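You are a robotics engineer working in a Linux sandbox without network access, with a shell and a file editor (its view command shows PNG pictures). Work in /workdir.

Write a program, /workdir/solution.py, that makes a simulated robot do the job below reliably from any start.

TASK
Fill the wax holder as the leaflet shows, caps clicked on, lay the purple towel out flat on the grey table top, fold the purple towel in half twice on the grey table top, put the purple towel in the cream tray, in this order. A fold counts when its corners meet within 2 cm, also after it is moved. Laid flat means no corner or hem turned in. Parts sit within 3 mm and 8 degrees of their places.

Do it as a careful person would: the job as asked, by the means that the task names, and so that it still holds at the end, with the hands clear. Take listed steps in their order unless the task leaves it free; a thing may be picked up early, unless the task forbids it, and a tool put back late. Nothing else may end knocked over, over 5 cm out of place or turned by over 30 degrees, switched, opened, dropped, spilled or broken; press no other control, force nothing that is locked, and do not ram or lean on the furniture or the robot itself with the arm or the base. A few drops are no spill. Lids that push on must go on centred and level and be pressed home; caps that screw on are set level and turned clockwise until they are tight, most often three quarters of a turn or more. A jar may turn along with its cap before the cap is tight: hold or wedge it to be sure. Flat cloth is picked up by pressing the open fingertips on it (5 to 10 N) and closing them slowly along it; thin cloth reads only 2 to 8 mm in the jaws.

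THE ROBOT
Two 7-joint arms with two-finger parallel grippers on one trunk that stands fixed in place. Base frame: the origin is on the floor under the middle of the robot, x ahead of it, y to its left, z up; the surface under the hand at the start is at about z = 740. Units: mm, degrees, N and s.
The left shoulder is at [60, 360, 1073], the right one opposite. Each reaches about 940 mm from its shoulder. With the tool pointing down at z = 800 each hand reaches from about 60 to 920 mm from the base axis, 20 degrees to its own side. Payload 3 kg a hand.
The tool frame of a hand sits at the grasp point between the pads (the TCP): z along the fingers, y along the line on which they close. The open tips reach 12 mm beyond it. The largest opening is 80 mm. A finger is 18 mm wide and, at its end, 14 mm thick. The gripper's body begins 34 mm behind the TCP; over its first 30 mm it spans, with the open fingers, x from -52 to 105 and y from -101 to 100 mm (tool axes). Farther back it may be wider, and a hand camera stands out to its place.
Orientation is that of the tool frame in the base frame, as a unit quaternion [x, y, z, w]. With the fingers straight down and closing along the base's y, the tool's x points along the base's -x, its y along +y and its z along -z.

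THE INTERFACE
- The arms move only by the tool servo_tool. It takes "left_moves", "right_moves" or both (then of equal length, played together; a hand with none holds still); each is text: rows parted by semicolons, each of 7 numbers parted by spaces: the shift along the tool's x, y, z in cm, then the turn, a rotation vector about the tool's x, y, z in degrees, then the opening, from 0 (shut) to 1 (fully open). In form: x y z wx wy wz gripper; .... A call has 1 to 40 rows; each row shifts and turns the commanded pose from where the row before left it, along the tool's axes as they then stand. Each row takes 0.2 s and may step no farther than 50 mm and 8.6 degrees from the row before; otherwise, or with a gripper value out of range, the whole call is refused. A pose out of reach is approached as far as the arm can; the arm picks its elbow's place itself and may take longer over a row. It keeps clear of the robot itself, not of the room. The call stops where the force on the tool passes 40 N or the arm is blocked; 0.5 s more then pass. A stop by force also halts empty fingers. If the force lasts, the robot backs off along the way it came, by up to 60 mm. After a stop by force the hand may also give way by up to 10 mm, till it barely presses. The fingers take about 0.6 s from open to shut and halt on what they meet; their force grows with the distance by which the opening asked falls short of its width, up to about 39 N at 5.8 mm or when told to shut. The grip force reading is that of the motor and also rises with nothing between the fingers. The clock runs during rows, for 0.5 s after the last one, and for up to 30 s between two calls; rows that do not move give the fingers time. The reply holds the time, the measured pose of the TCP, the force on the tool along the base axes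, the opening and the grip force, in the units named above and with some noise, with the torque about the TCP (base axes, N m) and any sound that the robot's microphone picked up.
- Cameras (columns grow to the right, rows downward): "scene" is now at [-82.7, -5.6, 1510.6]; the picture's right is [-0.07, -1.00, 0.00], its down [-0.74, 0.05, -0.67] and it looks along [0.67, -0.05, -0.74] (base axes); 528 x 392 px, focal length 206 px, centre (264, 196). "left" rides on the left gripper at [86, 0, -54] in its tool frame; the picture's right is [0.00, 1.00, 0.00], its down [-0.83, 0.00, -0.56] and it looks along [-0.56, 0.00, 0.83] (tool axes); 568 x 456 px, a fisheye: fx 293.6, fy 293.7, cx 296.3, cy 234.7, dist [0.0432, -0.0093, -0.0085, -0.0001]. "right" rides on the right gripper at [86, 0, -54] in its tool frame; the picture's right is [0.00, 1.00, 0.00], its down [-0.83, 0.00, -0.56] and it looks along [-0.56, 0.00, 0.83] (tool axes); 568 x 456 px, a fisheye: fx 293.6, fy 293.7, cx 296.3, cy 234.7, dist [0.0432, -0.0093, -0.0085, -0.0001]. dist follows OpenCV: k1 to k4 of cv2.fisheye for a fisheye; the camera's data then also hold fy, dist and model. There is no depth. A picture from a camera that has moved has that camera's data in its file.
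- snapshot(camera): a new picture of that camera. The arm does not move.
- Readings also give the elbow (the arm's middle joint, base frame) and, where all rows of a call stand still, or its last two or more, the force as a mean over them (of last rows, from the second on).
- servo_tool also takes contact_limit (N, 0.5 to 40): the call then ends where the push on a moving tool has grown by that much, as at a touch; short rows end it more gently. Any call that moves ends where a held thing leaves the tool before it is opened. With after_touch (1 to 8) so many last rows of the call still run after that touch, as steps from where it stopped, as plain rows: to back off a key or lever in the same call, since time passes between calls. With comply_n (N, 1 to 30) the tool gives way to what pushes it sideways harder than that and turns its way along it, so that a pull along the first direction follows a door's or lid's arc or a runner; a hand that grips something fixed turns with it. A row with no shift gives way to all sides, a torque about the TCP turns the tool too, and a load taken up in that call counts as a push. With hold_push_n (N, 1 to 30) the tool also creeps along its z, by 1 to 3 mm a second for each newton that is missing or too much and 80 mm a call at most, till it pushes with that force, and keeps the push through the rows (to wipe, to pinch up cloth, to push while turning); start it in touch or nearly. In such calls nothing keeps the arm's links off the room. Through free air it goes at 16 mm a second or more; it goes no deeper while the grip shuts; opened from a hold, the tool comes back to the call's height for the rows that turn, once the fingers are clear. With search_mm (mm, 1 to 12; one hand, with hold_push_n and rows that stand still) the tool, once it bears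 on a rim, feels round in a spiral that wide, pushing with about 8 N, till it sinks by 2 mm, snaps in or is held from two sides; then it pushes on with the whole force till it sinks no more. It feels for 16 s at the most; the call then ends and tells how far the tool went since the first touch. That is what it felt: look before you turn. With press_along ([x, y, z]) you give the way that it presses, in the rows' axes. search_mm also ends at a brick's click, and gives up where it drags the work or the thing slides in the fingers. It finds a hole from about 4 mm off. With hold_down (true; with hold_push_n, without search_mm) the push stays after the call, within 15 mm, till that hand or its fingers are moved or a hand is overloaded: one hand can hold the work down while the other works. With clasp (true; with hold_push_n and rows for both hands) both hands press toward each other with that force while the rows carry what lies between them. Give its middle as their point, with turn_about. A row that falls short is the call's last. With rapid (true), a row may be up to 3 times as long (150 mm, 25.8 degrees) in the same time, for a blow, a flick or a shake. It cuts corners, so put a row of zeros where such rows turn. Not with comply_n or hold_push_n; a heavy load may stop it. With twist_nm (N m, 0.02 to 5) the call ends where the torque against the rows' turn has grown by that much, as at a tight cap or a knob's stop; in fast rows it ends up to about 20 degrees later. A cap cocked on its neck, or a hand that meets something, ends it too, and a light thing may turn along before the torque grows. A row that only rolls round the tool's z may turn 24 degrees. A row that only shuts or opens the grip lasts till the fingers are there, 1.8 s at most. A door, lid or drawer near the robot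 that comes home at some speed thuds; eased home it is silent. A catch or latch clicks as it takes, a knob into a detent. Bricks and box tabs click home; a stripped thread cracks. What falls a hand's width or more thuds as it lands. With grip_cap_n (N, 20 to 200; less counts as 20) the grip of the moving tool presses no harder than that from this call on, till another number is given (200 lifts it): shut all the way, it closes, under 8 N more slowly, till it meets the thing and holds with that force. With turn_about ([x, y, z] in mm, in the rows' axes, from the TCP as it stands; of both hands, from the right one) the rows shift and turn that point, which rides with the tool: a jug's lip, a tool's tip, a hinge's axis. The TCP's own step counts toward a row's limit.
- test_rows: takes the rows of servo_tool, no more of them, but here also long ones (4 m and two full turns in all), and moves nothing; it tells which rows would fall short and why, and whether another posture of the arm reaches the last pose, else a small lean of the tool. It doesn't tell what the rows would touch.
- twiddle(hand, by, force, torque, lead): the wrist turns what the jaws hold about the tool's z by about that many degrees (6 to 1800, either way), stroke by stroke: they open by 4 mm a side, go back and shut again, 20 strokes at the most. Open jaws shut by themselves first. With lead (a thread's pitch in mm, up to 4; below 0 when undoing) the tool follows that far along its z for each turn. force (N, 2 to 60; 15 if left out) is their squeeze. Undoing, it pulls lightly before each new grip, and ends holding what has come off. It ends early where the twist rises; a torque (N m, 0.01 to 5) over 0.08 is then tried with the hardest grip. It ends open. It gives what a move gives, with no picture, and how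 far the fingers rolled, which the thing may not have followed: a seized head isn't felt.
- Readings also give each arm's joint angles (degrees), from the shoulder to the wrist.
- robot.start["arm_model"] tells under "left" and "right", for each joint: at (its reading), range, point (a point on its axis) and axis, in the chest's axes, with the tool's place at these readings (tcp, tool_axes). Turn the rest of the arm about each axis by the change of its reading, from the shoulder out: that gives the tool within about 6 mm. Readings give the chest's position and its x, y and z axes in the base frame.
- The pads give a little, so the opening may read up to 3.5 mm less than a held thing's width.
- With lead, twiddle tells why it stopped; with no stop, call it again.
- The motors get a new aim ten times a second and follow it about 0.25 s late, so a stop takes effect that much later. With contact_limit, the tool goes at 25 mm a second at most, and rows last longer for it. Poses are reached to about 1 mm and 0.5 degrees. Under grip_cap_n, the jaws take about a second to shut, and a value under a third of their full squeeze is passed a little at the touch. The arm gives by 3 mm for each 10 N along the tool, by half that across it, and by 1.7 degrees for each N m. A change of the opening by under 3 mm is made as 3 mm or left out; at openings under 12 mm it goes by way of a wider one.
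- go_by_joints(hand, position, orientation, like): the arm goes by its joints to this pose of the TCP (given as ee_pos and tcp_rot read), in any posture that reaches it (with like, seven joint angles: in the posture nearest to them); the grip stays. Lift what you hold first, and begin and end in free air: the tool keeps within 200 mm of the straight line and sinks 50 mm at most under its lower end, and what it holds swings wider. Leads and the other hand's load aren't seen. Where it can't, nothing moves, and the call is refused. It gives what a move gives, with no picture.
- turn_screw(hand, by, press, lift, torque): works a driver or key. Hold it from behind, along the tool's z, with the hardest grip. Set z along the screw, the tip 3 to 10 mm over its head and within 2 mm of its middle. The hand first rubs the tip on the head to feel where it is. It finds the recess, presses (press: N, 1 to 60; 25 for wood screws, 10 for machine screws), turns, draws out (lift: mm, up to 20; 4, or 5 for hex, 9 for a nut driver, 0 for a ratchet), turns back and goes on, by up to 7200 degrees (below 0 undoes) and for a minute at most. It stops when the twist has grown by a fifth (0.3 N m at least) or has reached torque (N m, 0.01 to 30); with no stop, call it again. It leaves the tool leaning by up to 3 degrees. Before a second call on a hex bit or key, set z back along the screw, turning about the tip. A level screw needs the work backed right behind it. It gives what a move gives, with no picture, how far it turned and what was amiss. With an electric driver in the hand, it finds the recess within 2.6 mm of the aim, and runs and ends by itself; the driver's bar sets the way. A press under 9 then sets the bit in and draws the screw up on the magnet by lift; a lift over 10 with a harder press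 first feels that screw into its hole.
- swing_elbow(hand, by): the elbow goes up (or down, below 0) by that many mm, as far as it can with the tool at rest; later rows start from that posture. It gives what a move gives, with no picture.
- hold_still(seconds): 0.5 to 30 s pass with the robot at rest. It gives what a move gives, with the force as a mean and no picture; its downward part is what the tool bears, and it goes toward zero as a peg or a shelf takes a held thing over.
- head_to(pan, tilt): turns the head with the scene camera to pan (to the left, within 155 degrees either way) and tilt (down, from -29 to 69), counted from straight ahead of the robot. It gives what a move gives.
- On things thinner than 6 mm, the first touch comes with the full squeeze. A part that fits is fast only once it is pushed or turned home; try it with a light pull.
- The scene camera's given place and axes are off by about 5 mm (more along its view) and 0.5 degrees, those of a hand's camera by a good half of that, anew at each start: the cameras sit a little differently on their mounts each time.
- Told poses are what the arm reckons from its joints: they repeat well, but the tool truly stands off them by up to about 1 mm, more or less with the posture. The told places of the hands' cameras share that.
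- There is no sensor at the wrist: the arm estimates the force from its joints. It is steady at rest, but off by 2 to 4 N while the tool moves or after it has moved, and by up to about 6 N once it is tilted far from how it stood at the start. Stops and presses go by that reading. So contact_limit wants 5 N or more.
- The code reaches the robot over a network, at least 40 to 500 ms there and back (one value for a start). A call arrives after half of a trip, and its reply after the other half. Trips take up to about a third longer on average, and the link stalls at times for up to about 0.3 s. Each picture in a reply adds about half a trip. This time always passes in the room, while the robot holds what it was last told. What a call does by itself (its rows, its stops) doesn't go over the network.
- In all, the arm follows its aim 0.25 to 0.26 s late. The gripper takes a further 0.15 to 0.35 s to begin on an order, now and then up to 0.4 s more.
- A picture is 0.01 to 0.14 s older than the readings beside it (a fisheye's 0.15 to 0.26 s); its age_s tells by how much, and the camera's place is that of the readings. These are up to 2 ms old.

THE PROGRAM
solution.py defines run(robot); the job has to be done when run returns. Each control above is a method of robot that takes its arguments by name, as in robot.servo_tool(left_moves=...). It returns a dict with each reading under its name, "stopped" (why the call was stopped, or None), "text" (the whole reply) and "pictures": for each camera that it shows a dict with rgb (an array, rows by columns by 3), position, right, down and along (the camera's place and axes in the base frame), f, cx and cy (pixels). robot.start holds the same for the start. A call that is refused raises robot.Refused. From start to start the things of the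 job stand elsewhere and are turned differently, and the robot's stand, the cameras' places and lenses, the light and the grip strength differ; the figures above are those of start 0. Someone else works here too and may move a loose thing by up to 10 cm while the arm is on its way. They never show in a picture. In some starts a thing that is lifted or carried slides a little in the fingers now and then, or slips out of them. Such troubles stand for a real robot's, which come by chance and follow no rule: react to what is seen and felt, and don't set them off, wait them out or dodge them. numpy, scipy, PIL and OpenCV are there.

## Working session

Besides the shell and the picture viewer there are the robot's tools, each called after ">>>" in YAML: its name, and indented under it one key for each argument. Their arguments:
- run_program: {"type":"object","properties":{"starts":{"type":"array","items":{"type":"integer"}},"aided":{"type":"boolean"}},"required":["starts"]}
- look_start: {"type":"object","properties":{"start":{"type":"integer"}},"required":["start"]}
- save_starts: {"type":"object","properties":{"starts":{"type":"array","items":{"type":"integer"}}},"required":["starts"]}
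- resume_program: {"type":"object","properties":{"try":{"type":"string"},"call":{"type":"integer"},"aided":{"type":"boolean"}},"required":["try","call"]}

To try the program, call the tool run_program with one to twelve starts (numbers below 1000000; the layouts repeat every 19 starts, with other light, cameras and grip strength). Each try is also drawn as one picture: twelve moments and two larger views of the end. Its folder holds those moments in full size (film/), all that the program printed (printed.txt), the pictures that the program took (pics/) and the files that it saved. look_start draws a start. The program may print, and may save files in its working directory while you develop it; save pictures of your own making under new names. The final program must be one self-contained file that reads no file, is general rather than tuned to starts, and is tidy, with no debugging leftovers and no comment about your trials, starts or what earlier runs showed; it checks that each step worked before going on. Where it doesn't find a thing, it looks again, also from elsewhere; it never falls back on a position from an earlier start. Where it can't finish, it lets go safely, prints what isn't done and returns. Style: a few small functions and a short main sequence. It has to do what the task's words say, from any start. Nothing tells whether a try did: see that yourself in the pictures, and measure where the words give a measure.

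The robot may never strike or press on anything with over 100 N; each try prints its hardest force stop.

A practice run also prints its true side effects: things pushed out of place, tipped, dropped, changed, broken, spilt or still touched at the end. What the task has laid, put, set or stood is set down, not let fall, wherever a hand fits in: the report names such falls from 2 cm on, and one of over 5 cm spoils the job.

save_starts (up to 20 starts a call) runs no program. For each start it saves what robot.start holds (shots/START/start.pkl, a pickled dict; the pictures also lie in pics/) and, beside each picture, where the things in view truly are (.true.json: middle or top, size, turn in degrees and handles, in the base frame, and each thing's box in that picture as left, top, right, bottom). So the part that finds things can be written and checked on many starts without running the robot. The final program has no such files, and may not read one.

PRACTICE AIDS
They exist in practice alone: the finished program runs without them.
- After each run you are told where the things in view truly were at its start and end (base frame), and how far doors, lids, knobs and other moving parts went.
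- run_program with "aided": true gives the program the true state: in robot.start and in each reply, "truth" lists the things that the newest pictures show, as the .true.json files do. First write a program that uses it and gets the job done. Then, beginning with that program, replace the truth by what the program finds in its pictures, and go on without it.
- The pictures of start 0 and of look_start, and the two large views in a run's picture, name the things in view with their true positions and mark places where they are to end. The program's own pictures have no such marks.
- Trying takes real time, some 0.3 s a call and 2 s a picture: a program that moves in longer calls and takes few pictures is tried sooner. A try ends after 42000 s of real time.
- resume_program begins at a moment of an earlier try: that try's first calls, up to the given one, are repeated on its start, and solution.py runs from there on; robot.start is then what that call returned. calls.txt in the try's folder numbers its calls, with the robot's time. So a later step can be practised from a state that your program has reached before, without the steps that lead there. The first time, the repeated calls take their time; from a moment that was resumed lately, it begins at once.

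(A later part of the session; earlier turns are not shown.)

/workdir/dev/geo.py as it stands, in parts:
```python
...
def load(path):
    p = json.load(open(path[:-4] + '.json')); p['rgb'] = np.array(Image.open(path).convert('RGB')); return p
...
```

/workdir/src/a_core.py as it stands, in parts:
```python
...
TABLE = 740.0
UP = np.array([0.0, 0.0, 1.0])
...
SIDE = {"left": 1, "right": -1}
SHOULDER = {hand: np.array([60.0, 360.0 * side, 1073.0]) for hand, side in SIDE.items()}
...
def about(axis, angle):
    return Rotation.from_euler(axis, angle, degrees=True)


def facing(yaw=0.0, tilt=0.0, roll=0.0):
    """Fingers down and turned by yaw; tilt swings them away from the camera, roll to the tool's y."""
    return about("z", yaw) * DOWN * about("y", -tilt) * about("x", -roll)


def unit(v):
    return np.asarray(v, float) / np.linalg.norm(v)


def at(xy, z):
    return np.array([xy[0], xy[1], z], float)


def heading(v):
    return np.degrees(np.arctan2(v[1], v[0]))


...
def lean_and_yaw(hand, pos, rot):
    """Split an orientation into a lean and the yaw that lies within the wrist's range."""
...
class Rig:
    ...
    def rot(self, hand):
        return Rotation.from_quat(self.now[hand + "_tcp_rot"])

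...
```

View /workdir/dev/a.png

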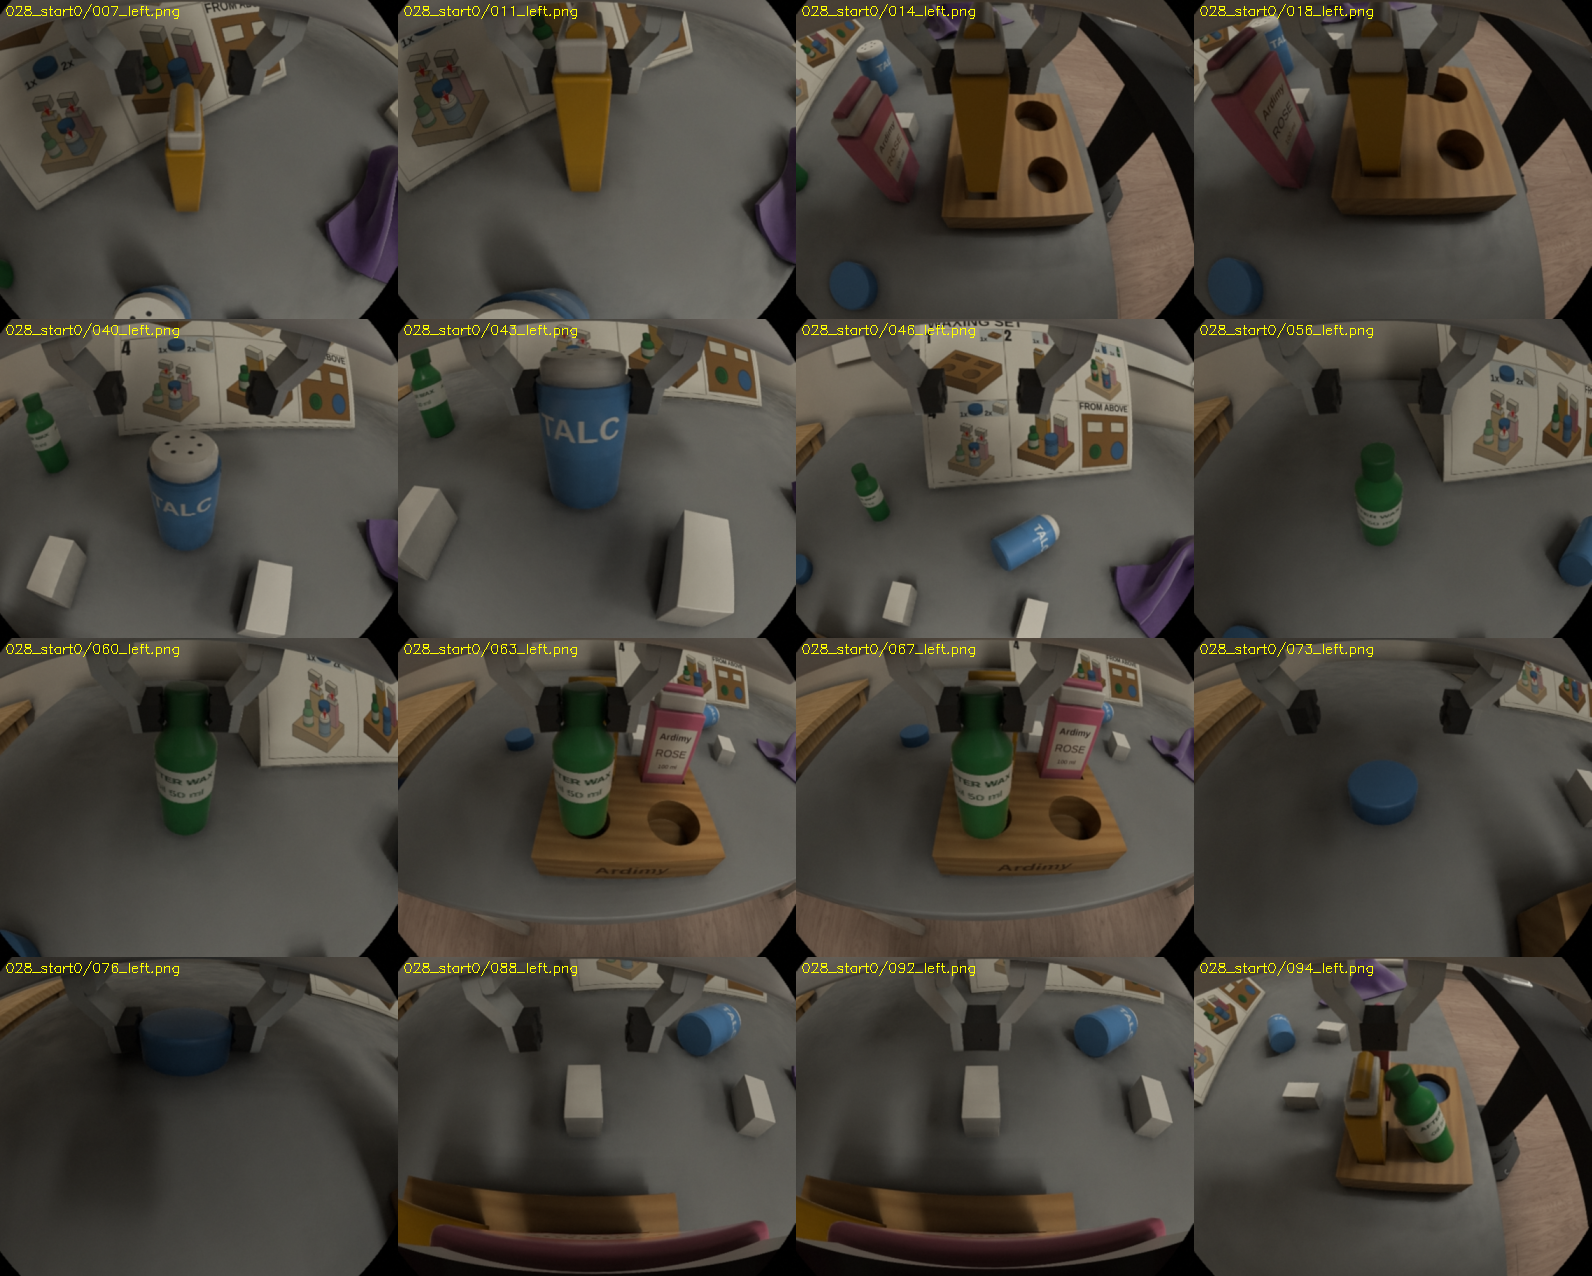

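```bash
cd /workdir && cat > src/b_things.py <<'EOF'


# ---------------------------------------------------------------- things

class Pose(namedtuple("Pose", "pos rot")):
    """A frame, or a stack of frames."""

    def __mul__(self, other):
        return Pose(self.apply(other.pos), self.rot * other.rot)

    def apply(self, points):
        return self.pos + self.rot.apply(points)

    def inv(self):
        return Pose(-self.rot.inv().apply(self.pos), self.rot.inv())

    def raised(self, by):
        return Pose(self.pos + by * UP, self.rot)


def standing(x, y, yaw=0.0, z=TABLE):
    return Pose(np.array([x, y, z], float), about("z", yaw))


def box(length, width, x=0.0, y=0.0):
    return np.array([[1, 1], [-1, 1], [-1, -1], [1, -1]]) * [length / 2, width / 2] + [x, y]


def disc(diameter, x=0.0, y=0.0):
    angles = np.radians(np.arange(0, 360, 15))
    return np.c_[np.cos(angles), np.sin(angles)] * diameter / 2 + [x, y]


def along(outline, spacing):
    """Points spread round an outline, each with the index of its side."""
    ends = np.roll(outline, -1, 0)
    counts = np.ceil(np.linalg.norm(ends - outline, axis=1) / spacing).astype(int)
    sides = np.repeat(np.arange(len(outline)), counts)
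    share = np.concatenate([(np.arange(n) + 0.5) / n for n in counts])[:, None]
    return outline[sides] * (1 - share) + ends[sides] * share, sides


class Kind:
    """A sort of thing: a stack of prisms (outline, foot, top) and the heights to grip it at."""

    def __init__(self, name, colour, solids, grips=()):
        self.name, self.colour, self.solids, self.grips = name, colour, solids, grips
        self.size = np.array([*np.ptp(solids[0][0], axis=0), solids[-1][2]])
        self.round = len(solids[0][0]) > 4
        self.spins = about("z", np.arange(0, 360, 15 if self.round else 180))
        self.skin = np.array([
            [*xy, z] for outline, foot, top in solids
            for xy in [*outline, *along(outline, 10)[0]]
            for z in np.linspace(foot, top, int((top - foot) / 12) + 2)])


CARTRIDGE = [(box(44, 23), 0, 100), (box(40, 19), 100, 112), (box(35, 12), 112, 120)]
HOLDER = Kind("holder", "wood", [(box(148, 124), 0, 34)])
YELLOW = Kind("yellow cartridge", "yellow", CARTRIDGE, (93, 99))
PINK = Kind("pink cartridge", "pink", CARTRIDGE, (93, 99))
TALC = Kind("talc shaker", "blue", [(disc(44), 0, 68), (disc(40), 68, 81)], (60, 66))
OIL = Kind("oil bottle", "green", [(disc(34), 0, 64), (disc(22), 64, 96)], (88,))
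TALC_CAP = Kind("talc cap", "blue", [(disc(44), 0, 17)], (14, 16))
CAP = Kind("cartridge cap", "white", [(box(44, 23), 0, 26)], (16, 19))

# The leaflet's steps: each part with its place in the holder's frame.
STEPS = [(YELLOW, (-36, 32, 6)), (PINK, (36, 32, 6)), (TALC, (36, -26, 6)), (OIL, (-36, -26, 6)),
         (TALC_CAP, (36, -26, 74)), (CAP, (-36, 32, 106)), (CAP, (36, 32, 106))]
EOF
cat > src/d_plan.py <<'EOF'


# ---------------------------------------------------------------- grasp planning

# The hand as boxes (lowest corner, highest corner) in the tool frame: palm, back, camera, wrist.
BODY = np.array([[[-22, -102, -112], [22, 102, -34]], [[-52, -18, -86], [0, 18, -44]],
                 [[0, -22, -100], [106, 22, -37]], [[-55, -90, -230], [55, 90, -104]]], float)


def fingers(opening):
    half = opening / 2
    one = np.array([[[-9, half, -6], [9, half + 14, 12]], [[-11, half + 4, -34], [11, half + 27, -6]]])
    return np.concatenate([one, np.sort(one * [1, -1, 1], axis=1)])


def corners_of(boxes):
    return np.array([corner for low, high in boxes for corner in product(*zip(low, high))])


def gap(boxes, points):
    """The least distance from the boxes to the points."""
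    outside = np.maximum(boxes[:, None, 0] - points, points - boxes[:, None, 1]).clip(0)
    return np.sqrt((outside ** 2).sum(-1).min(initial=1e6))


def strain(hand, tool):
    """How awkward a pose of the tool is for the arm; infinite where it is out of reach."""
    axis, offset = tool.rot.apply(UP), tool.pos - SHOULDER[hand]
    out = unit(offset * [1, 1, 0])
    outward = unit(np.cross(np.cross(UP, out), axis) * -1)
    reach = np.linalg.norm(offset - 207 * axis - 88 * outward)
    wrist = abs(lean_and_yaw(hand, *tool)[1] - heading(out) + 45 * SIDE[hand])
    if not 215 < reach < 716 or wrist > 158:
        return np.inf
    return max(0, reach - 680) + max(0, 270 - reach) / 2 + max(0, wrist - 120) / 2 + wrist / 50


def hand_cost(tool, opening, obstacles):
    """The cost of a pose of the left hand among obstacles; infinite where it can't be there."""
    cost = strain("left", tool) + 100 * abs(tool.rot.apply([0, 1, 0])[2])
    jaws = fingers(opening)
    if np.isinf(cost) or tool.apply(corners_of(jaws))[:, 2].min() < TABLE + 1.4:
        return np.inf
    room = min(tool.apply(corners_of(BODY))[:, 2].min() - TABLE,
               gap(np.concatenate([BODY, jaws]), tool.inv().apply(obstacles)))
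    return np.inf if room < 3 else cost + 60 * np.exp(-room / 8)


def grasps(kind, sides):
    """Poses of the tool in a part's frame, with the part's width there and a cost."""
    for side, height, tilt in product(sides, kind.grips, range(-50, 51, 10)):
        grasp = Pose(height * UP, facing(side, tilt))
        outline = [solid for solid in kind.solids if solid[1] < height - 8][-1][0]
        if gap(BODY, grasp.inv().apply(kind.skin)) > 2.5:
            yield grasp, np.ptp(outline[:, int(side == 0)]), abs(tilt) + height / 2


def cheapest(tools, opening, obstacles):
    costs = [hand_cost(tool, opening, obstacles) for tool in tools]
    return min(costs), tools[int(np.argmin(costs))]


Plan = namedtuple("Plan", "cost pick place width")


def plans(kind, pose, goals, obstacles, at_goal, sides=(0,)):
    """Ways to take a part from its pose to one of the goals, the best first."""
    found = []
    for grasp, width, cost in grasps(kind, sides):
        spun = [Pose(0 * UP, spin) * grasp for spin in kind.spins]
        to_pick, pick = cheapest([pose * g for g in spun], width + 14, obstacles)
        if np.isfinite(to_pick):
            to_place, place = cheapest([goal * g for goal in goals for g in spun], width + 8, at_goal)
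            found.append(Plan(cost + to_pick + to_place, pick, place, width))
    return sorted((plan for plan in found if np.isfinite(plan.cost)), key=lambda plan: plan.cost)
EOF
cat > dev/truthy.py <<'EOF'
NAMES = {YELLOW: 'yellow wax cartridge', PINK: 'pink wax cartridge', TALC: 'blue talc shaker', OIL: 'green oil bottle', TALC_CAP: 'talc cap', CAP: 'cartridge cap', HOLDER: 'wooden holder'}
def tpose(t): return standing(t['centre'][0], t['centre'][1], t['yaw'], t['foot_top_z'][0])
def leaflet_pts(t):
    P = Pose(at(t['centre'], TABLE), about('z', t['yaw']))
    return P.apply([[x, -96 + z * 0.4, z] for x in range(-210, 211, 15) for z in range(0, 266, 15)])
EOF
cat > dev/m5.py <<'EOF'
import json
for s in range(19):
    T={}
    for c in ('scene','left','right'):
        for t in json.load(open(f'shots/{s}/pics/000_{c}.true.json'))['things']:
            T[t['name']+(str(t['centre']) if t['name']=='cartridge cap' else '')]=t
    H=tpose(T['wooden holder']); fixed=[H.apply(HOLDER.skin)]
    if 'waxing leaflet' in T: fixed.append(leaflet_pts(T['waxing leaflet']))
    caps=[t for k,t in T.items() if k.startswith('cartridge cap')]
    now=[(k,tpose(caps.pop() if k is CAP else T[NAMES[k]])) for k,_ in STEPS]
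    out=[]; t0=time.time()
    for i,(k,seat) in enumerate(STEPS):
        obs=np.concatenate(fixed+[p.apply(kk.skin) for j,(kk,p) in enumerate(now) if j!=i])
        goal=H*Pose(np.array(seat,float),about('z',0))
        base=[j for j in range(i) if STEPS[j][1][:2]==seat[:2]]
        og=np.concatenate(fixed+[p.apply(kk.skin) for j,(kk,p) in enumerate(now) if j!=i and j not in base])
        ps=plans(k,now[i][1],[goal],obs,og)
        if ps:
            p=ps[0]; out.append('%s c%.0f t%.0f y%.0f/%.0f'%(k.name[:3],p.cost-k.grips[0]/2,np.degrees(np.arcsin(p.pick.rot.apply([1,0,0])[2])),lean_and_yaw('left',*p.pick)[1],lean_and_yaw('left',*p.place)[1]))
        else: out.append(k.name[:3]+' NONE')
        now[i]=(k,goal)
    print(s,' | '.join(out),'%.1fs'%(time.time()-t0))
EOF
cat src/a_core.py src/b_things.py src/d_plan.py dev/hook.py dev/truthy.py dev/m5.py > /tmp/t.py && python3 /tmp/t.py
```

```text
0 yel c10 t0 y-28/-90 | pin c38 t0 y-95/-90 | tal c30 t-20 y-95/0 | oil c14 t0 y-43/-30 | tal c21 t-10 y6/30 | car c8 t0 y-19/-90 | car c15 t0 y-184/-90 1.0s
1 yel c17 t0 y-114/-85 | pin c9 t0 y-141/-85 | tal c35 t-20 y-68/-160 | oil c21 t10 y-8/5 | tal NONE | car c11 t0 y-27/-85 | car c20 t0 y-75/-85 0.7s
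2 yel c39 t-10 y-19/-102 | pin c45 t20 y-135/-102 | tal c85 t50 y-68/-162 | oil c88 t-50 y-83/-57 | tal NONE | car c49 t10 y-75/78 | car c54 t30 y-33/-102 0.7s
3 yel c3 t0 y-116/-0 | pin c9 t0 y-106/0 | tal c33 t-20 y64/-90 | oil c14 t0 y-32/-90 | tal c32 t0 y-139/-60 | car c7 t0 y-81/-0 | car c38 t10 y-140/0 0.8s
4 yel NONE | pin c30 t0 y7/-38 | tal c61 t40 y-190/52 | oil c15 t0 y-58/-128 | tal c23 t-10 y-103/-98 | car c17 t0 y-62/-38 | car c8 t0 y-153/-38 0.6s
5 yel c2 t0 y-6/-64 | pin c18 t0 y-97/-64 | tal c30 t-20 y-77/26 | oil c14 t0 y-73/-4 | tal c21 t-10 y-54/56 | car c19 t0 y-95/-64 | car c5 t0 y-85/-64 0.9s
6 yel c8 t0 y-84/-90 | pin c25 t10 y-1/-90 | tal c83 t50 y45/-150 | oil c75 t-50 y-75/-45 | tal NONE | car NONE | car c17 t0 y-35/-90 0.8s
7 yel c3 t0 y-77/13 | pin c9 t0 y-125/13 | tal c31 t-20 y43/-77 | oil c17 t-10 y-27/-107 | tal c26 t0 y-110/-47 | car c8 t0 y-105/13 | car c8 t0 y12/13 0.8s
8 yel c31 t0 y17/-17 | pin c9 t0 y-116/-17 | tal c30 t-20 y-73/-107 | oil c15 t0 y-41/-107 | tal c20 t-10 y-58/-77 | car c71 t30 y-177/-17 | car NONE 0.8s
9 yel c3 t0 y-38/-85 | pin c18 t0 y-83/-85 | tal c29 t-20 y-32/5 | oil c16 t0 y-132/-25 | tal c26 t-10 y-169/35 | car c10 t0 y-135/-85 | car c6 t0 y-90/-85 0.8s
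10 yel c1 t0 y-65/-91 | pin NONE | tal c30 t-20 y-88/-1 | oil c14 t0 y-48/-31 | tal c21 t-10 y-56/29 | car c8 t0 y-155/-91 | car c7 t0 y7/-91 0.8s
11 yel c13 t-10 y-14/-106 | pin c9 t0 y-103/-106 | tal c38 t-20 y-31/-166 | oil c21 t10 y2/-16 | tal c26 t-10 y-136/-166 | car NONE | car c38 t-20 y-19/-106 0.8s
12 yel c3 t0 y5/-1 | pin c9 t0 y-33/-181 | tal c45 t30 y-173/-91 | oil c20 t10 y-43/-91 | tal c46 t10 y-97/-61 | car c27 t0 y-76/-1 | car NONE 0.9s
13 yel c2 t0 y38/-67 | pin c12 t0 y-89/-67 | tal c30 t-20 y-96/23 | oil c14 t0 y-45/-7 | tal c21 t-10 y-37/53 | car c7 t0 y-116/-67 | car c6 t0 y-20/-67 0.8s
14 yel c3 t0 y-47/-66 | pin c12 t-10 y-55/-66 | tal c30 t-20 y-46/-156 | oil c16 t0 y-42/-156 | tal c24 t-10 y-41/-126 | car c17 t0 y-26/-66 | car c9 t0 y-108/-66 0.7s
15 yel c16 t0 y-85/6 | pin c12 t0 y-56/6 | tal c32 t-20 y-46/96 | oil c15 t0 y-45/66 | tal c28 t0 y-43/96 | car c7 t0 y7/6 | car c6 t0 y-69/6 0.8s
16 yel c17 t-10 y-46/-71 | pin c13 t0 y-29/-71 | tal c31 t-20 y-142/19 | oil c15 t0 y-86/-11 | tal c23 t-10 y38/49 | car c7 t0 y-114/-71 | car c5 t0 y-41/-71 0.8s
17 yel c3 t0 y37/-79 | pin c13 t0 y18/-79 | tal c69 t50 y-50/-139 | oil c40 t0 y7/-19 | tal c46 t0 y-52/11 | car c7 t0 y-68/-79 | car c11 t0 y-148/-79 0.8s
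18 yel c13 t0 y-129/-86 | pin c20 t10 y-9/-86 | tal c31 t-20 y-91/4 | oil c14 t0 y-62/-26 | tal c21 t-10 y-52/34 | car c7 t0 y-27/-86 | car c7 t0 y-101/-86 0.8s
```

```bash
cd /workdir && ls -la . src dev && cat src/a_core.py
```

```text
.:
total 44
drwxr-xr-x  8 agent agent 4096 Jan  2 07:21 .
drwxr-xr-x 22 root  root  4096 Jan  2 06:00 ..
drwxr-xr-x  2 agent agent 4096 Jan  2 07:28 dev
drwxr-xr-x  2 agent agent 4096 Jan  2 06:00 pics
drwxr-xr-x 29 agent agent 4096 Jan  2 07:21 runs
drwxr-xr-x 21 agent agent 4096 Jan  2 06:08 shots
-rw-r--r--  1 agent agent 9864 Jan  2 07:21 solution.py
drwxr-xr-x  2 agent agent 4096 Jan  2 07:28 src
drwxr-xr-x  3 agent agent 4096 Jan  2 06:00 start0

dev:
total 8856
drwxr-xr-x 2 agent agent    4096 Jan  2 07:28 .
drwxr-xr-x 8 agent agent    4096 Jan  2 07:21 ..
-rw-r--r-- 1 agent agent 1996575 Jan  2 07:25 a.png
-rw-r--r-- 1 agent agent 2221156 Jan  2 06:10 b.png
-rw-r--r-- 1 agent agent    5322 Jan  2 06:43 base.py
-rw-r--r-- 1 agent agent    6160 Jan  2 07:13 cl.py
-rw-r--r-- 1 agent agent     996 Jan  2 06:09 e1.py
-rw-r--r-- 1 agent agent    2146 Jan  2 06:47 e10.py
-rw-r--r-- 1 agent agent    2623 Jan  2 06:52 e11.py
-rw-r--r-- 1 agent agent    2382 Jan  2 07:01 e12.py
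-rw-r--r-- 1 agent agent     291 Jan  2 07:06 e13.py
-rw-r--r-- 1 agent agent     102 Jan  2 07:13 e14.py
-rw-r--r-- 1 agent agent     956 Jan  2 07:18 e15.py
-rw-r--r-- 1 agent agent    2645 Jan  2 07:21 e16.py
-rw-r--r-- 1 agent agent    1146 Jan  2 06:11 e2.py
-rw-r--r-- 1 agent agent     734 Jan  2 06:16 e3.py
-rw-r--r-- 1 agent agent    1494 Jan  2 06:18 e4.py
-rw-r--r-- 1 agent agent    1684 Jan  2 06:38 e5.py
-rw-r--r-- 1 agent agent    1631 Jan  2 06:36 e6.py
-rw-r--r-- 1 agent agent    1092 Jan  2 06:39 e7.py
-rw-r--r-- 1 agent agent     823 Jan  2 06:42 e8.py
-rw-r--r-- 1 agent agent    1465 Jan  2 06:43 e9.py
-rw-r--r-- 1 agent agent    1056 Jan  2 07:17 geo.py
-rw-r--r-- 1 agent agent    1812 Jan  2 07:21 hook.py
-rw-r--r-- 1 agent agent     768 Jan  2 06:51 layouts.py
-rw-r--r-- 1 agent agent     993 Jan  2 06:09 m1.py
-rw-r--r-- 1 agent agent     540 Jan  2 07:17 m2.py
-rw-r--r-- 1 agent agent     625 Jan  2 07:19 m3.py
-rw-r--r-- 1 agent agent    1131 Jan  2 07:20 m4.py
-rw-r--r-- 1 agent agent    1309 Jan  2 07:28 m5.py
-rw-r--r-- 1 agent agent 2497924 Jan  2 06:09 sc0.png
-rw-r--r-- 1 agent agent 2213530 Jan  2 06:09 sc10.png
-rw-r--r-- 1 agent agent     788 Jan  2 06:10 sheet.py
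-rw-r--r-- 1 agent agent     461 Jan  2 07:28 truthy.py

src:
total 24
drwxr-xr-x 2 agent agent 4096 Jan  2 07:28 .
drwxr-xr-x 8 agent agent 4096 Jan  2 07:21 ..
-rw-r--r-- 1 agent agent 5407 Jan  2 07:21 a_core.py
-rw-r--r-- 1 agent agent 2815 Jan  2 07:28 b_things.py
-rw-r--r-- 1 agent agent 3430 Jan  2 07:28 d_plan.py
"""Fill the wax holder, then lay the towel flat, fold it twice and put it in the tray.

Lengths are in mm and angles in degrees, in the robot's base frame.
"""
from collections import namedtuple
from itertools import product

import cv2
import numpy as np
from scipy import ndimage
from scipy.optimize import least_squares
from scipy.spatial.transform import Rotation

TABLE = 740.0
UP = np.array([0.0, 0.0, 1.0])
DOWN = Rotation.from_quat([0, 1, 0, 0])
SIDE = {"left": 1, "right": -1}
SHOULDER = {hand: np.array([60.0, 360.0 * side, 1073.0]) for hand, side in SIDE.items()}


class Failed(Exception):
    """A step that could not be done."""


# ---------------------------------------------------------------- geometry

def about(axis, angle):
    return Rotation.from_euler(axis, angle, degrees=True)


def facing(yaw=0.0, tilt=0.0, roll=0.0):
    """Fingers down and turned by yaw; tilt swings them away from the camera, roll to the tool's y."""
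    return about("z", yaw) * DOWN * about("y", -tilt) * about("x", -roll)


def unit(v):
    return np.asarray(v, float) / np.linalg.norm(v)


def at(xy, z):
    return np.array([xy[0], xy[1], z], float)


def heading(v):
    return np.degrees(np.arctan2(v[1], v[0]))


def wrap(angle, period=360.0):
    return (angle + period / 2) % period - period / 2


def lean_and_yaw(hand, pos, rot):
    """Split an orientation into a lean and the yaw that lies within the wrist's range."""
    axis = rot.apply(UP)
    lean = np.cross(-UP, axis)
    lean *= np.arctan2(np.linalg.norm(lean), -axis[2]) / (np.linalg.norm(lean) + 1e-12)
    yaw = heading((Rotation.from_rotvec(-lean) * rot).apply([-1, 0, 0]))
    middle = heading(pos - SHOULDER[hand]) - 45 * SIDE[hand]
    return lean, middle + wrap(yaw - middle)


# ---------------------------------------------------------------- arms

Way = namedtuple("Way", "pos rot opening", defaults=(None, None, None))


class Rig:
    """The robot, with its latest readings and the corrections for its hand cameras."""

    def __init__(self, robot):
        self.robot = robot
        self.now = robot.start
        self.opening = {hand: self.width(hand) for hand in SIDE}
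        self.mount = {hand: np.zeros(6) for hand in SIDE}

    def pos(self, hand):
        return np.array(self.now[hand + "_ee_pos"], float)

    def rot(self, hand):
        return Rotation.from_quat(self.now[hand + "_tcp_rot"])

    def width(self, hand):
        return self.now[hand + "_grip_width"]

    def force(self, hand):
        return np.array(self.now[hand + "_contact_force"], float)

    def path(self, hand, ways, step, turn):
        """Poses, one for each row, that lead from the hand's pose through the ways."""
        poses = [Way(self.pos(hand), self.rot(hand), self.opening[hand])]
        for way in ways:
            last = poses[-1]
            way = Way(*(old if new is None else new for old, new in zip(last, way)))
            lean, yaw = lean_and_yaw(hand, last.pos, last.rot)
            to_lean, to_yaw = lean_and_yaw(hand, way.pos, way.rot)
            angle = abs(to_yaw - yaw) + np.degrees(np.linalg.norm(to_lean - lean))
            rows = int(np.ceil(max(np.linalg.norm(way.pos - last.pos) / step, angle / turn, 1)))
            for s in np.arange(1, rows + 1) / rows:
                rot = Rotation.from_rotvec(lean + s * (to_lean - lean)) * facing(yaw + s * (to_yaw - yaw))
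                poses.append(Way(last.pos + s * (way.pos - last.pos), rot, way.opening))
        return poses[1:]

    def rows(self, hand, poses):
        pos, rot, rows = self.pos(hand), self.rot(hand), []
        for pose in poses:
            shift = rot.inv().apply(pose.pos - pos) / 10
            turn = (rot.inv() * pose.rot).as_rotvec(degrees=True)
            rows.append(" ".join("%.4f" % v for v in (*shift, *turn, np.clip(pose.opening / 80, 0, 1))))
            pos, rot = pose.pos, pose.rot
        return "; ".join(rows)

    def move(self, ways, step=40, turn=8, **limits):
        """Play the ways of one or both hands; tell whether all of them were reached."""
        goals = {hand: self.path(hand, ways[hand], step, turn) for hand in ways}
        count = max(map(len, goals.values()))
        for poses in goals.values():
            poses += poses[-1:] * (count - len(poses))
        for first in range(0, count, 40):
            part = {hand: poses[first:first + 40] for hand, poses in goals.items()}
            self.now = self.robot.servo_tool(
                **{hand + "_moves": self.rows(hand, part[hand]) for hand in part}, **limits)
            self.opening.update({hand: part[hand][-1].opening for hand in part})
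            if self.now["stopped"] or not all(self.near(hand, part[hand][-1]) for hand in part):
                return False
        return True

    def near(self, hand, pose):
        off = (self.rot(hand).inv() * pose.rot).magnitude()
        return np.linalg.norm(self.pos(hand) - pose.pos) < 8 and np.degrees(off) < 4

    def stay(self, hands, opening=None, rows=1, **limits):
        """Rows that stand still, to work the jaws or to press."""
        for hand in hands:
            self.opening[hand] = self.opening[hand] if opening is None else opening
        self.now = self.robot.servo_tool(**{
            hand + "_moves": "; ".join(["0 0 0 0 0 0 %.4f" % min(self.opening[hand] / 80, 1)] * rows)
            for hand in hands}, **limits)
        return not self.now["stopped"]
```

```bash
cd /workdir && cat src/b_things.py src/d_plan.py
```

```text
# ---------------------------------------------------------------- things

class Pose(namedtuple("Pose", "pos rot")):
    """A frame, or a stack of frames."""

    def __mul__(self, other):
        return Pose(self.apply(other.pos), self.rot * other.rot)

    def apply(self, points):
        return self.pos + self.rot.apply(points)

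    def inv(self):
        return Pose(-self.rot.inv().apply(self.pos), self.rot.inv())

    def raised(self, by):
        return Pose(self.pos + by * UP, self.rot)


def standing(x, y, yaw=0.0, z=TABLE):
    return Pose(np.array([x, y, z], float), about("z", yaw))


def box(length, width, x=0.0, y=0.0):
    return np.array([[1, 1], [-1, 1], [-1, -1], [1, -1]]) * [length / 2, width / 2] + [x, y]


def disc(diameter, x=0.0, y=0.0):
    angles = np.radians(np.arange(0, 360, 15))
    return np.c_[np.cos(angles), np.sin(angles)] * diameter / 2 + [x, y]


def along(outline, spacing):
    """Points spread round an outline, each with the index of its side."""
    ends = np.roll(outline, -1, 0)
    counts = np.ceil(np.linalg.norm(ends - outline, axis=1) / spacing).astype(int)
    sides = np.repeat(np.arange(len(outline)), counts)
    share = np.concatenate([(np.arange(n) + 0.5) / n for n in counts])[:, None]
    return outline[sides] * (1 - share) + ends[sides] * share, sides


class Kind:
    """A sort of thing: a stack of prisms (outline, foot, top) and the heights to grip it at."""

    def __init__(self, name, colour, solids, grips=()):
        self.name, self.colour, self.solids, self.grips = name, colour, solids, grips
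        self.size = np.array([*np.ptp(solids[0][0], axis=0), solids[-1][2]])
        self.round = len(solids[0][0]) > 4
        self.spins = about("z", np.arange(0, 360, 15 if self.round else 180))
        self.skin = np.array([
            [*xy, z] for outline, foot, top in solids
            for xy in [*outline, *along(outline, 10)[0]]
            for z in np.linspace(foot, top, int((top - foot) / 12) + 2)])


CARTRIDGE = [(box(44, 23), 0, 100), (box(40, 19), 100, 112), (box(35, 12), 112, 120)]
HOLDER = Kind("holder", "wood", [(box(148, 124), 0, 34)])
YELLOW = Kind("yellow cartridge", "yellow", CARTRIDGE, (93, 99))
PINK = Kind("pink cartridge", "pink", CARTRIDGE, (93, 99))
TALC = Kind("talc shaker", "blue", [(disc(44), 0, 68), (disc(40), 68, 81)], (60, 66))
OIL = Kind("oil bottle", "green", [(disc(34), 0, 64), (disc(22), 64, 96)], (88,))
TALC_CAP = Kind("talc cap", "blue", [(disc(44), 0, 17)], (14, 16))
CAP = Kind("cartridge cap", "white", [(box(44, 23), 0, 26)], (16, 19))

# The leaflet's steps: each part with its place in the holder's frame.
STEPS = [(YELLOW, (-36, 32, 6)), (PINK, (36, 32, 6)), (TALC, (36, -26, 6)), (OIL, (-36, -26, 6)),
         (TALC_CAP, (36, -26, 74)), (CAP, (-36, 32, 106)), (CAP, (36, 32, 106))]


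# ---------------------------------------------------------------- grasp planning

# The hand as boxes (lowest corner, highest corner) in the tool frame: palm, back, camera, wrist.
BODY = np.array([[[-22, -102, -112], [22, 102, -34]], [[-52, -18, -86], [0, 18, -44]],
                 [[0, -22, -100], [106, 22, -37]], [[-55, -90, -230], [55, 90, -104]]], float)


def fingers(opening):
    half = opening / 2
    one = np.array([[[-9, half, -6], [9, half + 14, 12]], [[-11, half + 4, -34], [11, half + 27, -6]]])
    return np.concatenate([one, np.sort(one * [1, -1, 1], axis=1)])


def corners_of(boxes):
    return np.array([corner for low, high in boxes for corner in product(*zip(low, high))])


def gap(boxes, points):
    """The least distance from the boxes to the points."""
    outside = np.maximum(boxes[:, None, 0] - points, points - boxes[:, None, 1]).clip(0)
    return np.sqrt((outside ** 2).sum(-1).min(initial=1e6))


def strain(hand, tool):
    """How awkward a pose of the tool is for the arm; infinite where it is out of reach."""
    axis, offset = tool.rot.apply(UP), tool.pos - SHOULDER[hand]
    out = unit(offset * [1, 1, 0])
    outward = unit(np.cross(np.cross(UP, out), axis) * -1)
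    reach = np.linalg.norm(offset - 207 * axis - 88 * outward)
    wrist = abs(lean_and_yaw(hand, *tool)[1] - heading(out) + 45 * SIDE[hand])
    if not 215 < reach < 716 or wrist > 158:
        return np.inf
    return max(0, reach - 680) + max(0, 270 - reach) / 2 + max(0, wrist - 120) / 2 + wrist / 50


def hand_cost(tool, opening, obstacles):
    """The cost of a pose of the left hand among obstacles; infinite where it can't be there."""
    cost = strain("left", tool) + 100 * abs(tool.rot.apply([0, 1, 0])[2])
    jaws = fingers(opening)
    if np.isinf(cost) or tool.apply(corners_of(jaws))[:, 2].min() < TABLE + 1.4:
        return np.inf
    room = min(tool.apply(corners_of(BODY))[:, 2].min() - TABLE,
               gap(np.concatenate([BODY, jaws]), tool.inv().apply(obstacles)))
    return np.inf if room < 3 else cost + 60 * np.exp(-room / 8)


def grasps(kind, sides):
    """Poses of the tool in a part's frame, with the part's width there and a cost."""
    for side, height, tilt in product(sides, kind.grips, range(-50, 51, 10)):
        grasp = Pose(height * UP, facing(side, tilt))
        outline = [solid for solid in kind.solids if solid[1] < height - 8][-1][0]
        if gap(BODY, grasp.inv().apply(kind.skin)) > 2.5:
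            yield grasp, np.ptp(outline[:, int(side == 0)]), abs(tilt) + height / 2


def cheapest(tools, opening, obstacles):
    costs = [hand_cost(tool, opening, obstacles) for tool in tools]
    return min(costs), tools[int(np.argmin(costs))]


Plan = namedtuple("Plan", "cost pick place width")


def plans(kind, pose, goals, obstacles, at_goal, sides=(0,)):
    """Ways to take a part from its pose to one of the goals, the best first."""
    found = []
    for grasp, width, cost in grasps(kind, sides):
        spun = [Pose(0 * UP, spin) * grasp for spin in kind.spins]
        to_pick, pick = cheapest([pose * g for g in spun], width + 14, obstacles)
        if np.isfinite(to_pick):
            to_place, place = cheapest([goal * g for goal in goals for g in spun], width + 8, at_goal)
            found.append(Plan(cost + to_pick + to_place, pick, place, width))
    return sorted((plan for plan in found if np.isfinite(plan.cost)), key=lambda plan: plan.cost)
```

```bash
cd /workdir && cat dev/hook.py dev/truthy.py dev/m5.py dev/geo.py
```

```text
# ================================================================ dev hooks
import os, time, pickle
VERB = False
def run_no(): return int(os.getcwd().split('/')[-1].split('_')[0])
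def start_no(): return int(os.getcwd().split('start')[-1].split('_')[0])
def r1(v): return str(np.round(np.asarray(v, float), 1).tolist()).replace(' ', '')
TRUTH = {}
class Spy:
    def __init__(s, robot): s.r = robot; s.start = robot.start; s.Refused = robot.Refused; s.n = 0; s.note(robot.start); s.log = open('log.txt', 'w')
    def note(s, r):
        seen = {}
        for t in r.get('truth', []) or []: seen.setdefault(t['name'], []).append(t)
        TRUTH.update(seen); s.seen = seen
    def __getattr__(s, name):
        f = getattr(s.r, name)
        def call(**kw):
            r = f(**kw); s.n += 1
            if name == 'snapshot': s.note(r)
            known = ('time', 'left_', 'right_', 'chest', 'head pan', 'left joints', 'right joints', 'stops so far')
            e = [l for l in r['text'].split('\n') if not l.startswith(known)]
            line = '%d %s %s' % (s.n, name, {k: v for k, v in kw.items() if not k.endswith('moves')})
            for h in ('left', 'right'):
                if h + '_moves' in kw and h + '_ee_pos' in r:
                    line += ' | %s n%d %s F%s w%s/%s j%s' % (h[0], kw[h + '_moves'].count(';') + 1, r1(r[h + '_ee_pos']), r1(r[h + '_contact_force']), r[h + '_grip_width'], r[h + '_gripper_force'], str(np.round(r[h + '_joint angles']).astype(int).tolist()).replace(' ', ''))
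            line += ' t%s %s' % (r.get('time'), e if name != 'snapshot' else '')
            s.log.write(line + '\n'); s.log.flush()
            if VERB: print(line)
            return r
        return call
def say(rig, *a):
    print(*a); rig.robot.log.write('   # ' + ' '.join(map(str, a)) + '\n')
NAMES = {YELLOW: 'yellow wax cartridge', PINK: 'pink wax cartridge', TALC: 'blue talc shaker', OIL: 'green oil bottle', TALC_CAP: 'talc cap', CAP: 'cartridge cap', HOLDER: 'wooden holder'}
def tpose(t): return standing(t['centre'][0], t['centre'][1], t['yaw'], t['foot_top_z'][0])
def leaflet_pts(t):
    P = Pose(at(t['centre'], TABLE), about('z', t['yaw']))
    return P.apply([[x, -96 + z * 0.4, z] for x in range(-210, 211, 15) for z in range(0, 266, 15)])
import json
for s in range(19):
    T={}
    for c in ('scene','left','right'):
        for t in json.load(open(f'shots/{s}/pics/000_{c}.true.json'))['things']:
            T[t['name']+(str(t['centre']) if t['name']=='cartridge cap' else '')]=t
    H=tpose(T['wooden holder']); fixed=[H.apply(HOLDER.skin)]
    if 'waxing leaflet' in T: fixed.append(leaflet_pts(T['waxing leaflet']))
    caps=[t for k,t in T.items() if k.startswith('cartridge cap')]
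    now=[(k,tpose(caps.pop() if k is CAP else T[NAMES[k]])) for k,_ in STEPS]
    out=[]; t0=time.time()
    for i,(k,seat) in enumerate(STEPS):
        obs=np.concatenate(fixed+[p.apply(kk.skin) for j,(kk,p) in enumerate(now) if j!=i])
        goal=H*Pose(np.array(seat,float),about('z',0))
        base=[j for j in range(i) if STEPS[j][1][:2]==seat[:2]]
        og=np.concatenate(fixed+[p.apply(kk.skin) for j,(kk,p) in enumerate(now) if j!=i and j not in base])
        ps=plans(k,now[i][1],[goal],obs,og)
        if ps:
            p=ps[0]; out.append('%s c%.0f t%.0f y%.0f/%.0f'%(k.name[:3],p.cost-k.grips[0]/2,np.degrees(np.arcsin(p.pick.rot.apply([1,0,0])[2])),lean_and_yaw('left',*p.pick)[1],lean_and_yaw('left',*p.place)[1]))
        else: out.append(k.name[:3]+' NONE')
        now[i]=(k,goal)
    print(s,' | '.join(out),'%.1fs'%(time.time()-t0))
import json, numpy as np, cv2
from PIL import Image
def load(path):
    p = json.load(open(path[:-4] + '.json')); p['rgb'] = np.array(Image.open(path).convert('RGB')); return p
def project(pic, P):
    A = np.array([pic['right'], pic['down'], pic['along']])
    q = (np.asarray(P, float) - pic['position']) @ A.T
    x, y, z = q[..., 0], q[..., 1], q[..., 2]
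    if 'dist' in pic and pic.get('model') == 'fisheye':
        r = np.hypot(x, y) + 1e-9; t = np.arctan2(r, z); k = pic['dist']; t2 = t * t
        s = t * (1 + t2 * (k[0] + t2 * (k[1] + t2 * (k[2] + t2 * k[3])))) / r
    else:
        s = 1 / np.maximum(z, 1e-6)
    return np.stack([pic['cx'] + pic['f'] * x * s, pic['cy'] + pic.get('fy', pic['f']) * y * s], -1)
def warp(pic, origin, a, b, na, nb, img=None):
    i, j = np.meshgrid(np.arange(na), np.arange(nb))
    P = np.asarray(origin) + i[..., None] * np.asarray(a) + j[..., None] * np.asarray(b)
    uv = project(pic, P).astype(np.float32)
    return cv2.remap(pic['rgb'] if img is None else img, uv[..., 0], uv[..., 1], cv2.INTER_CUBIC)
```

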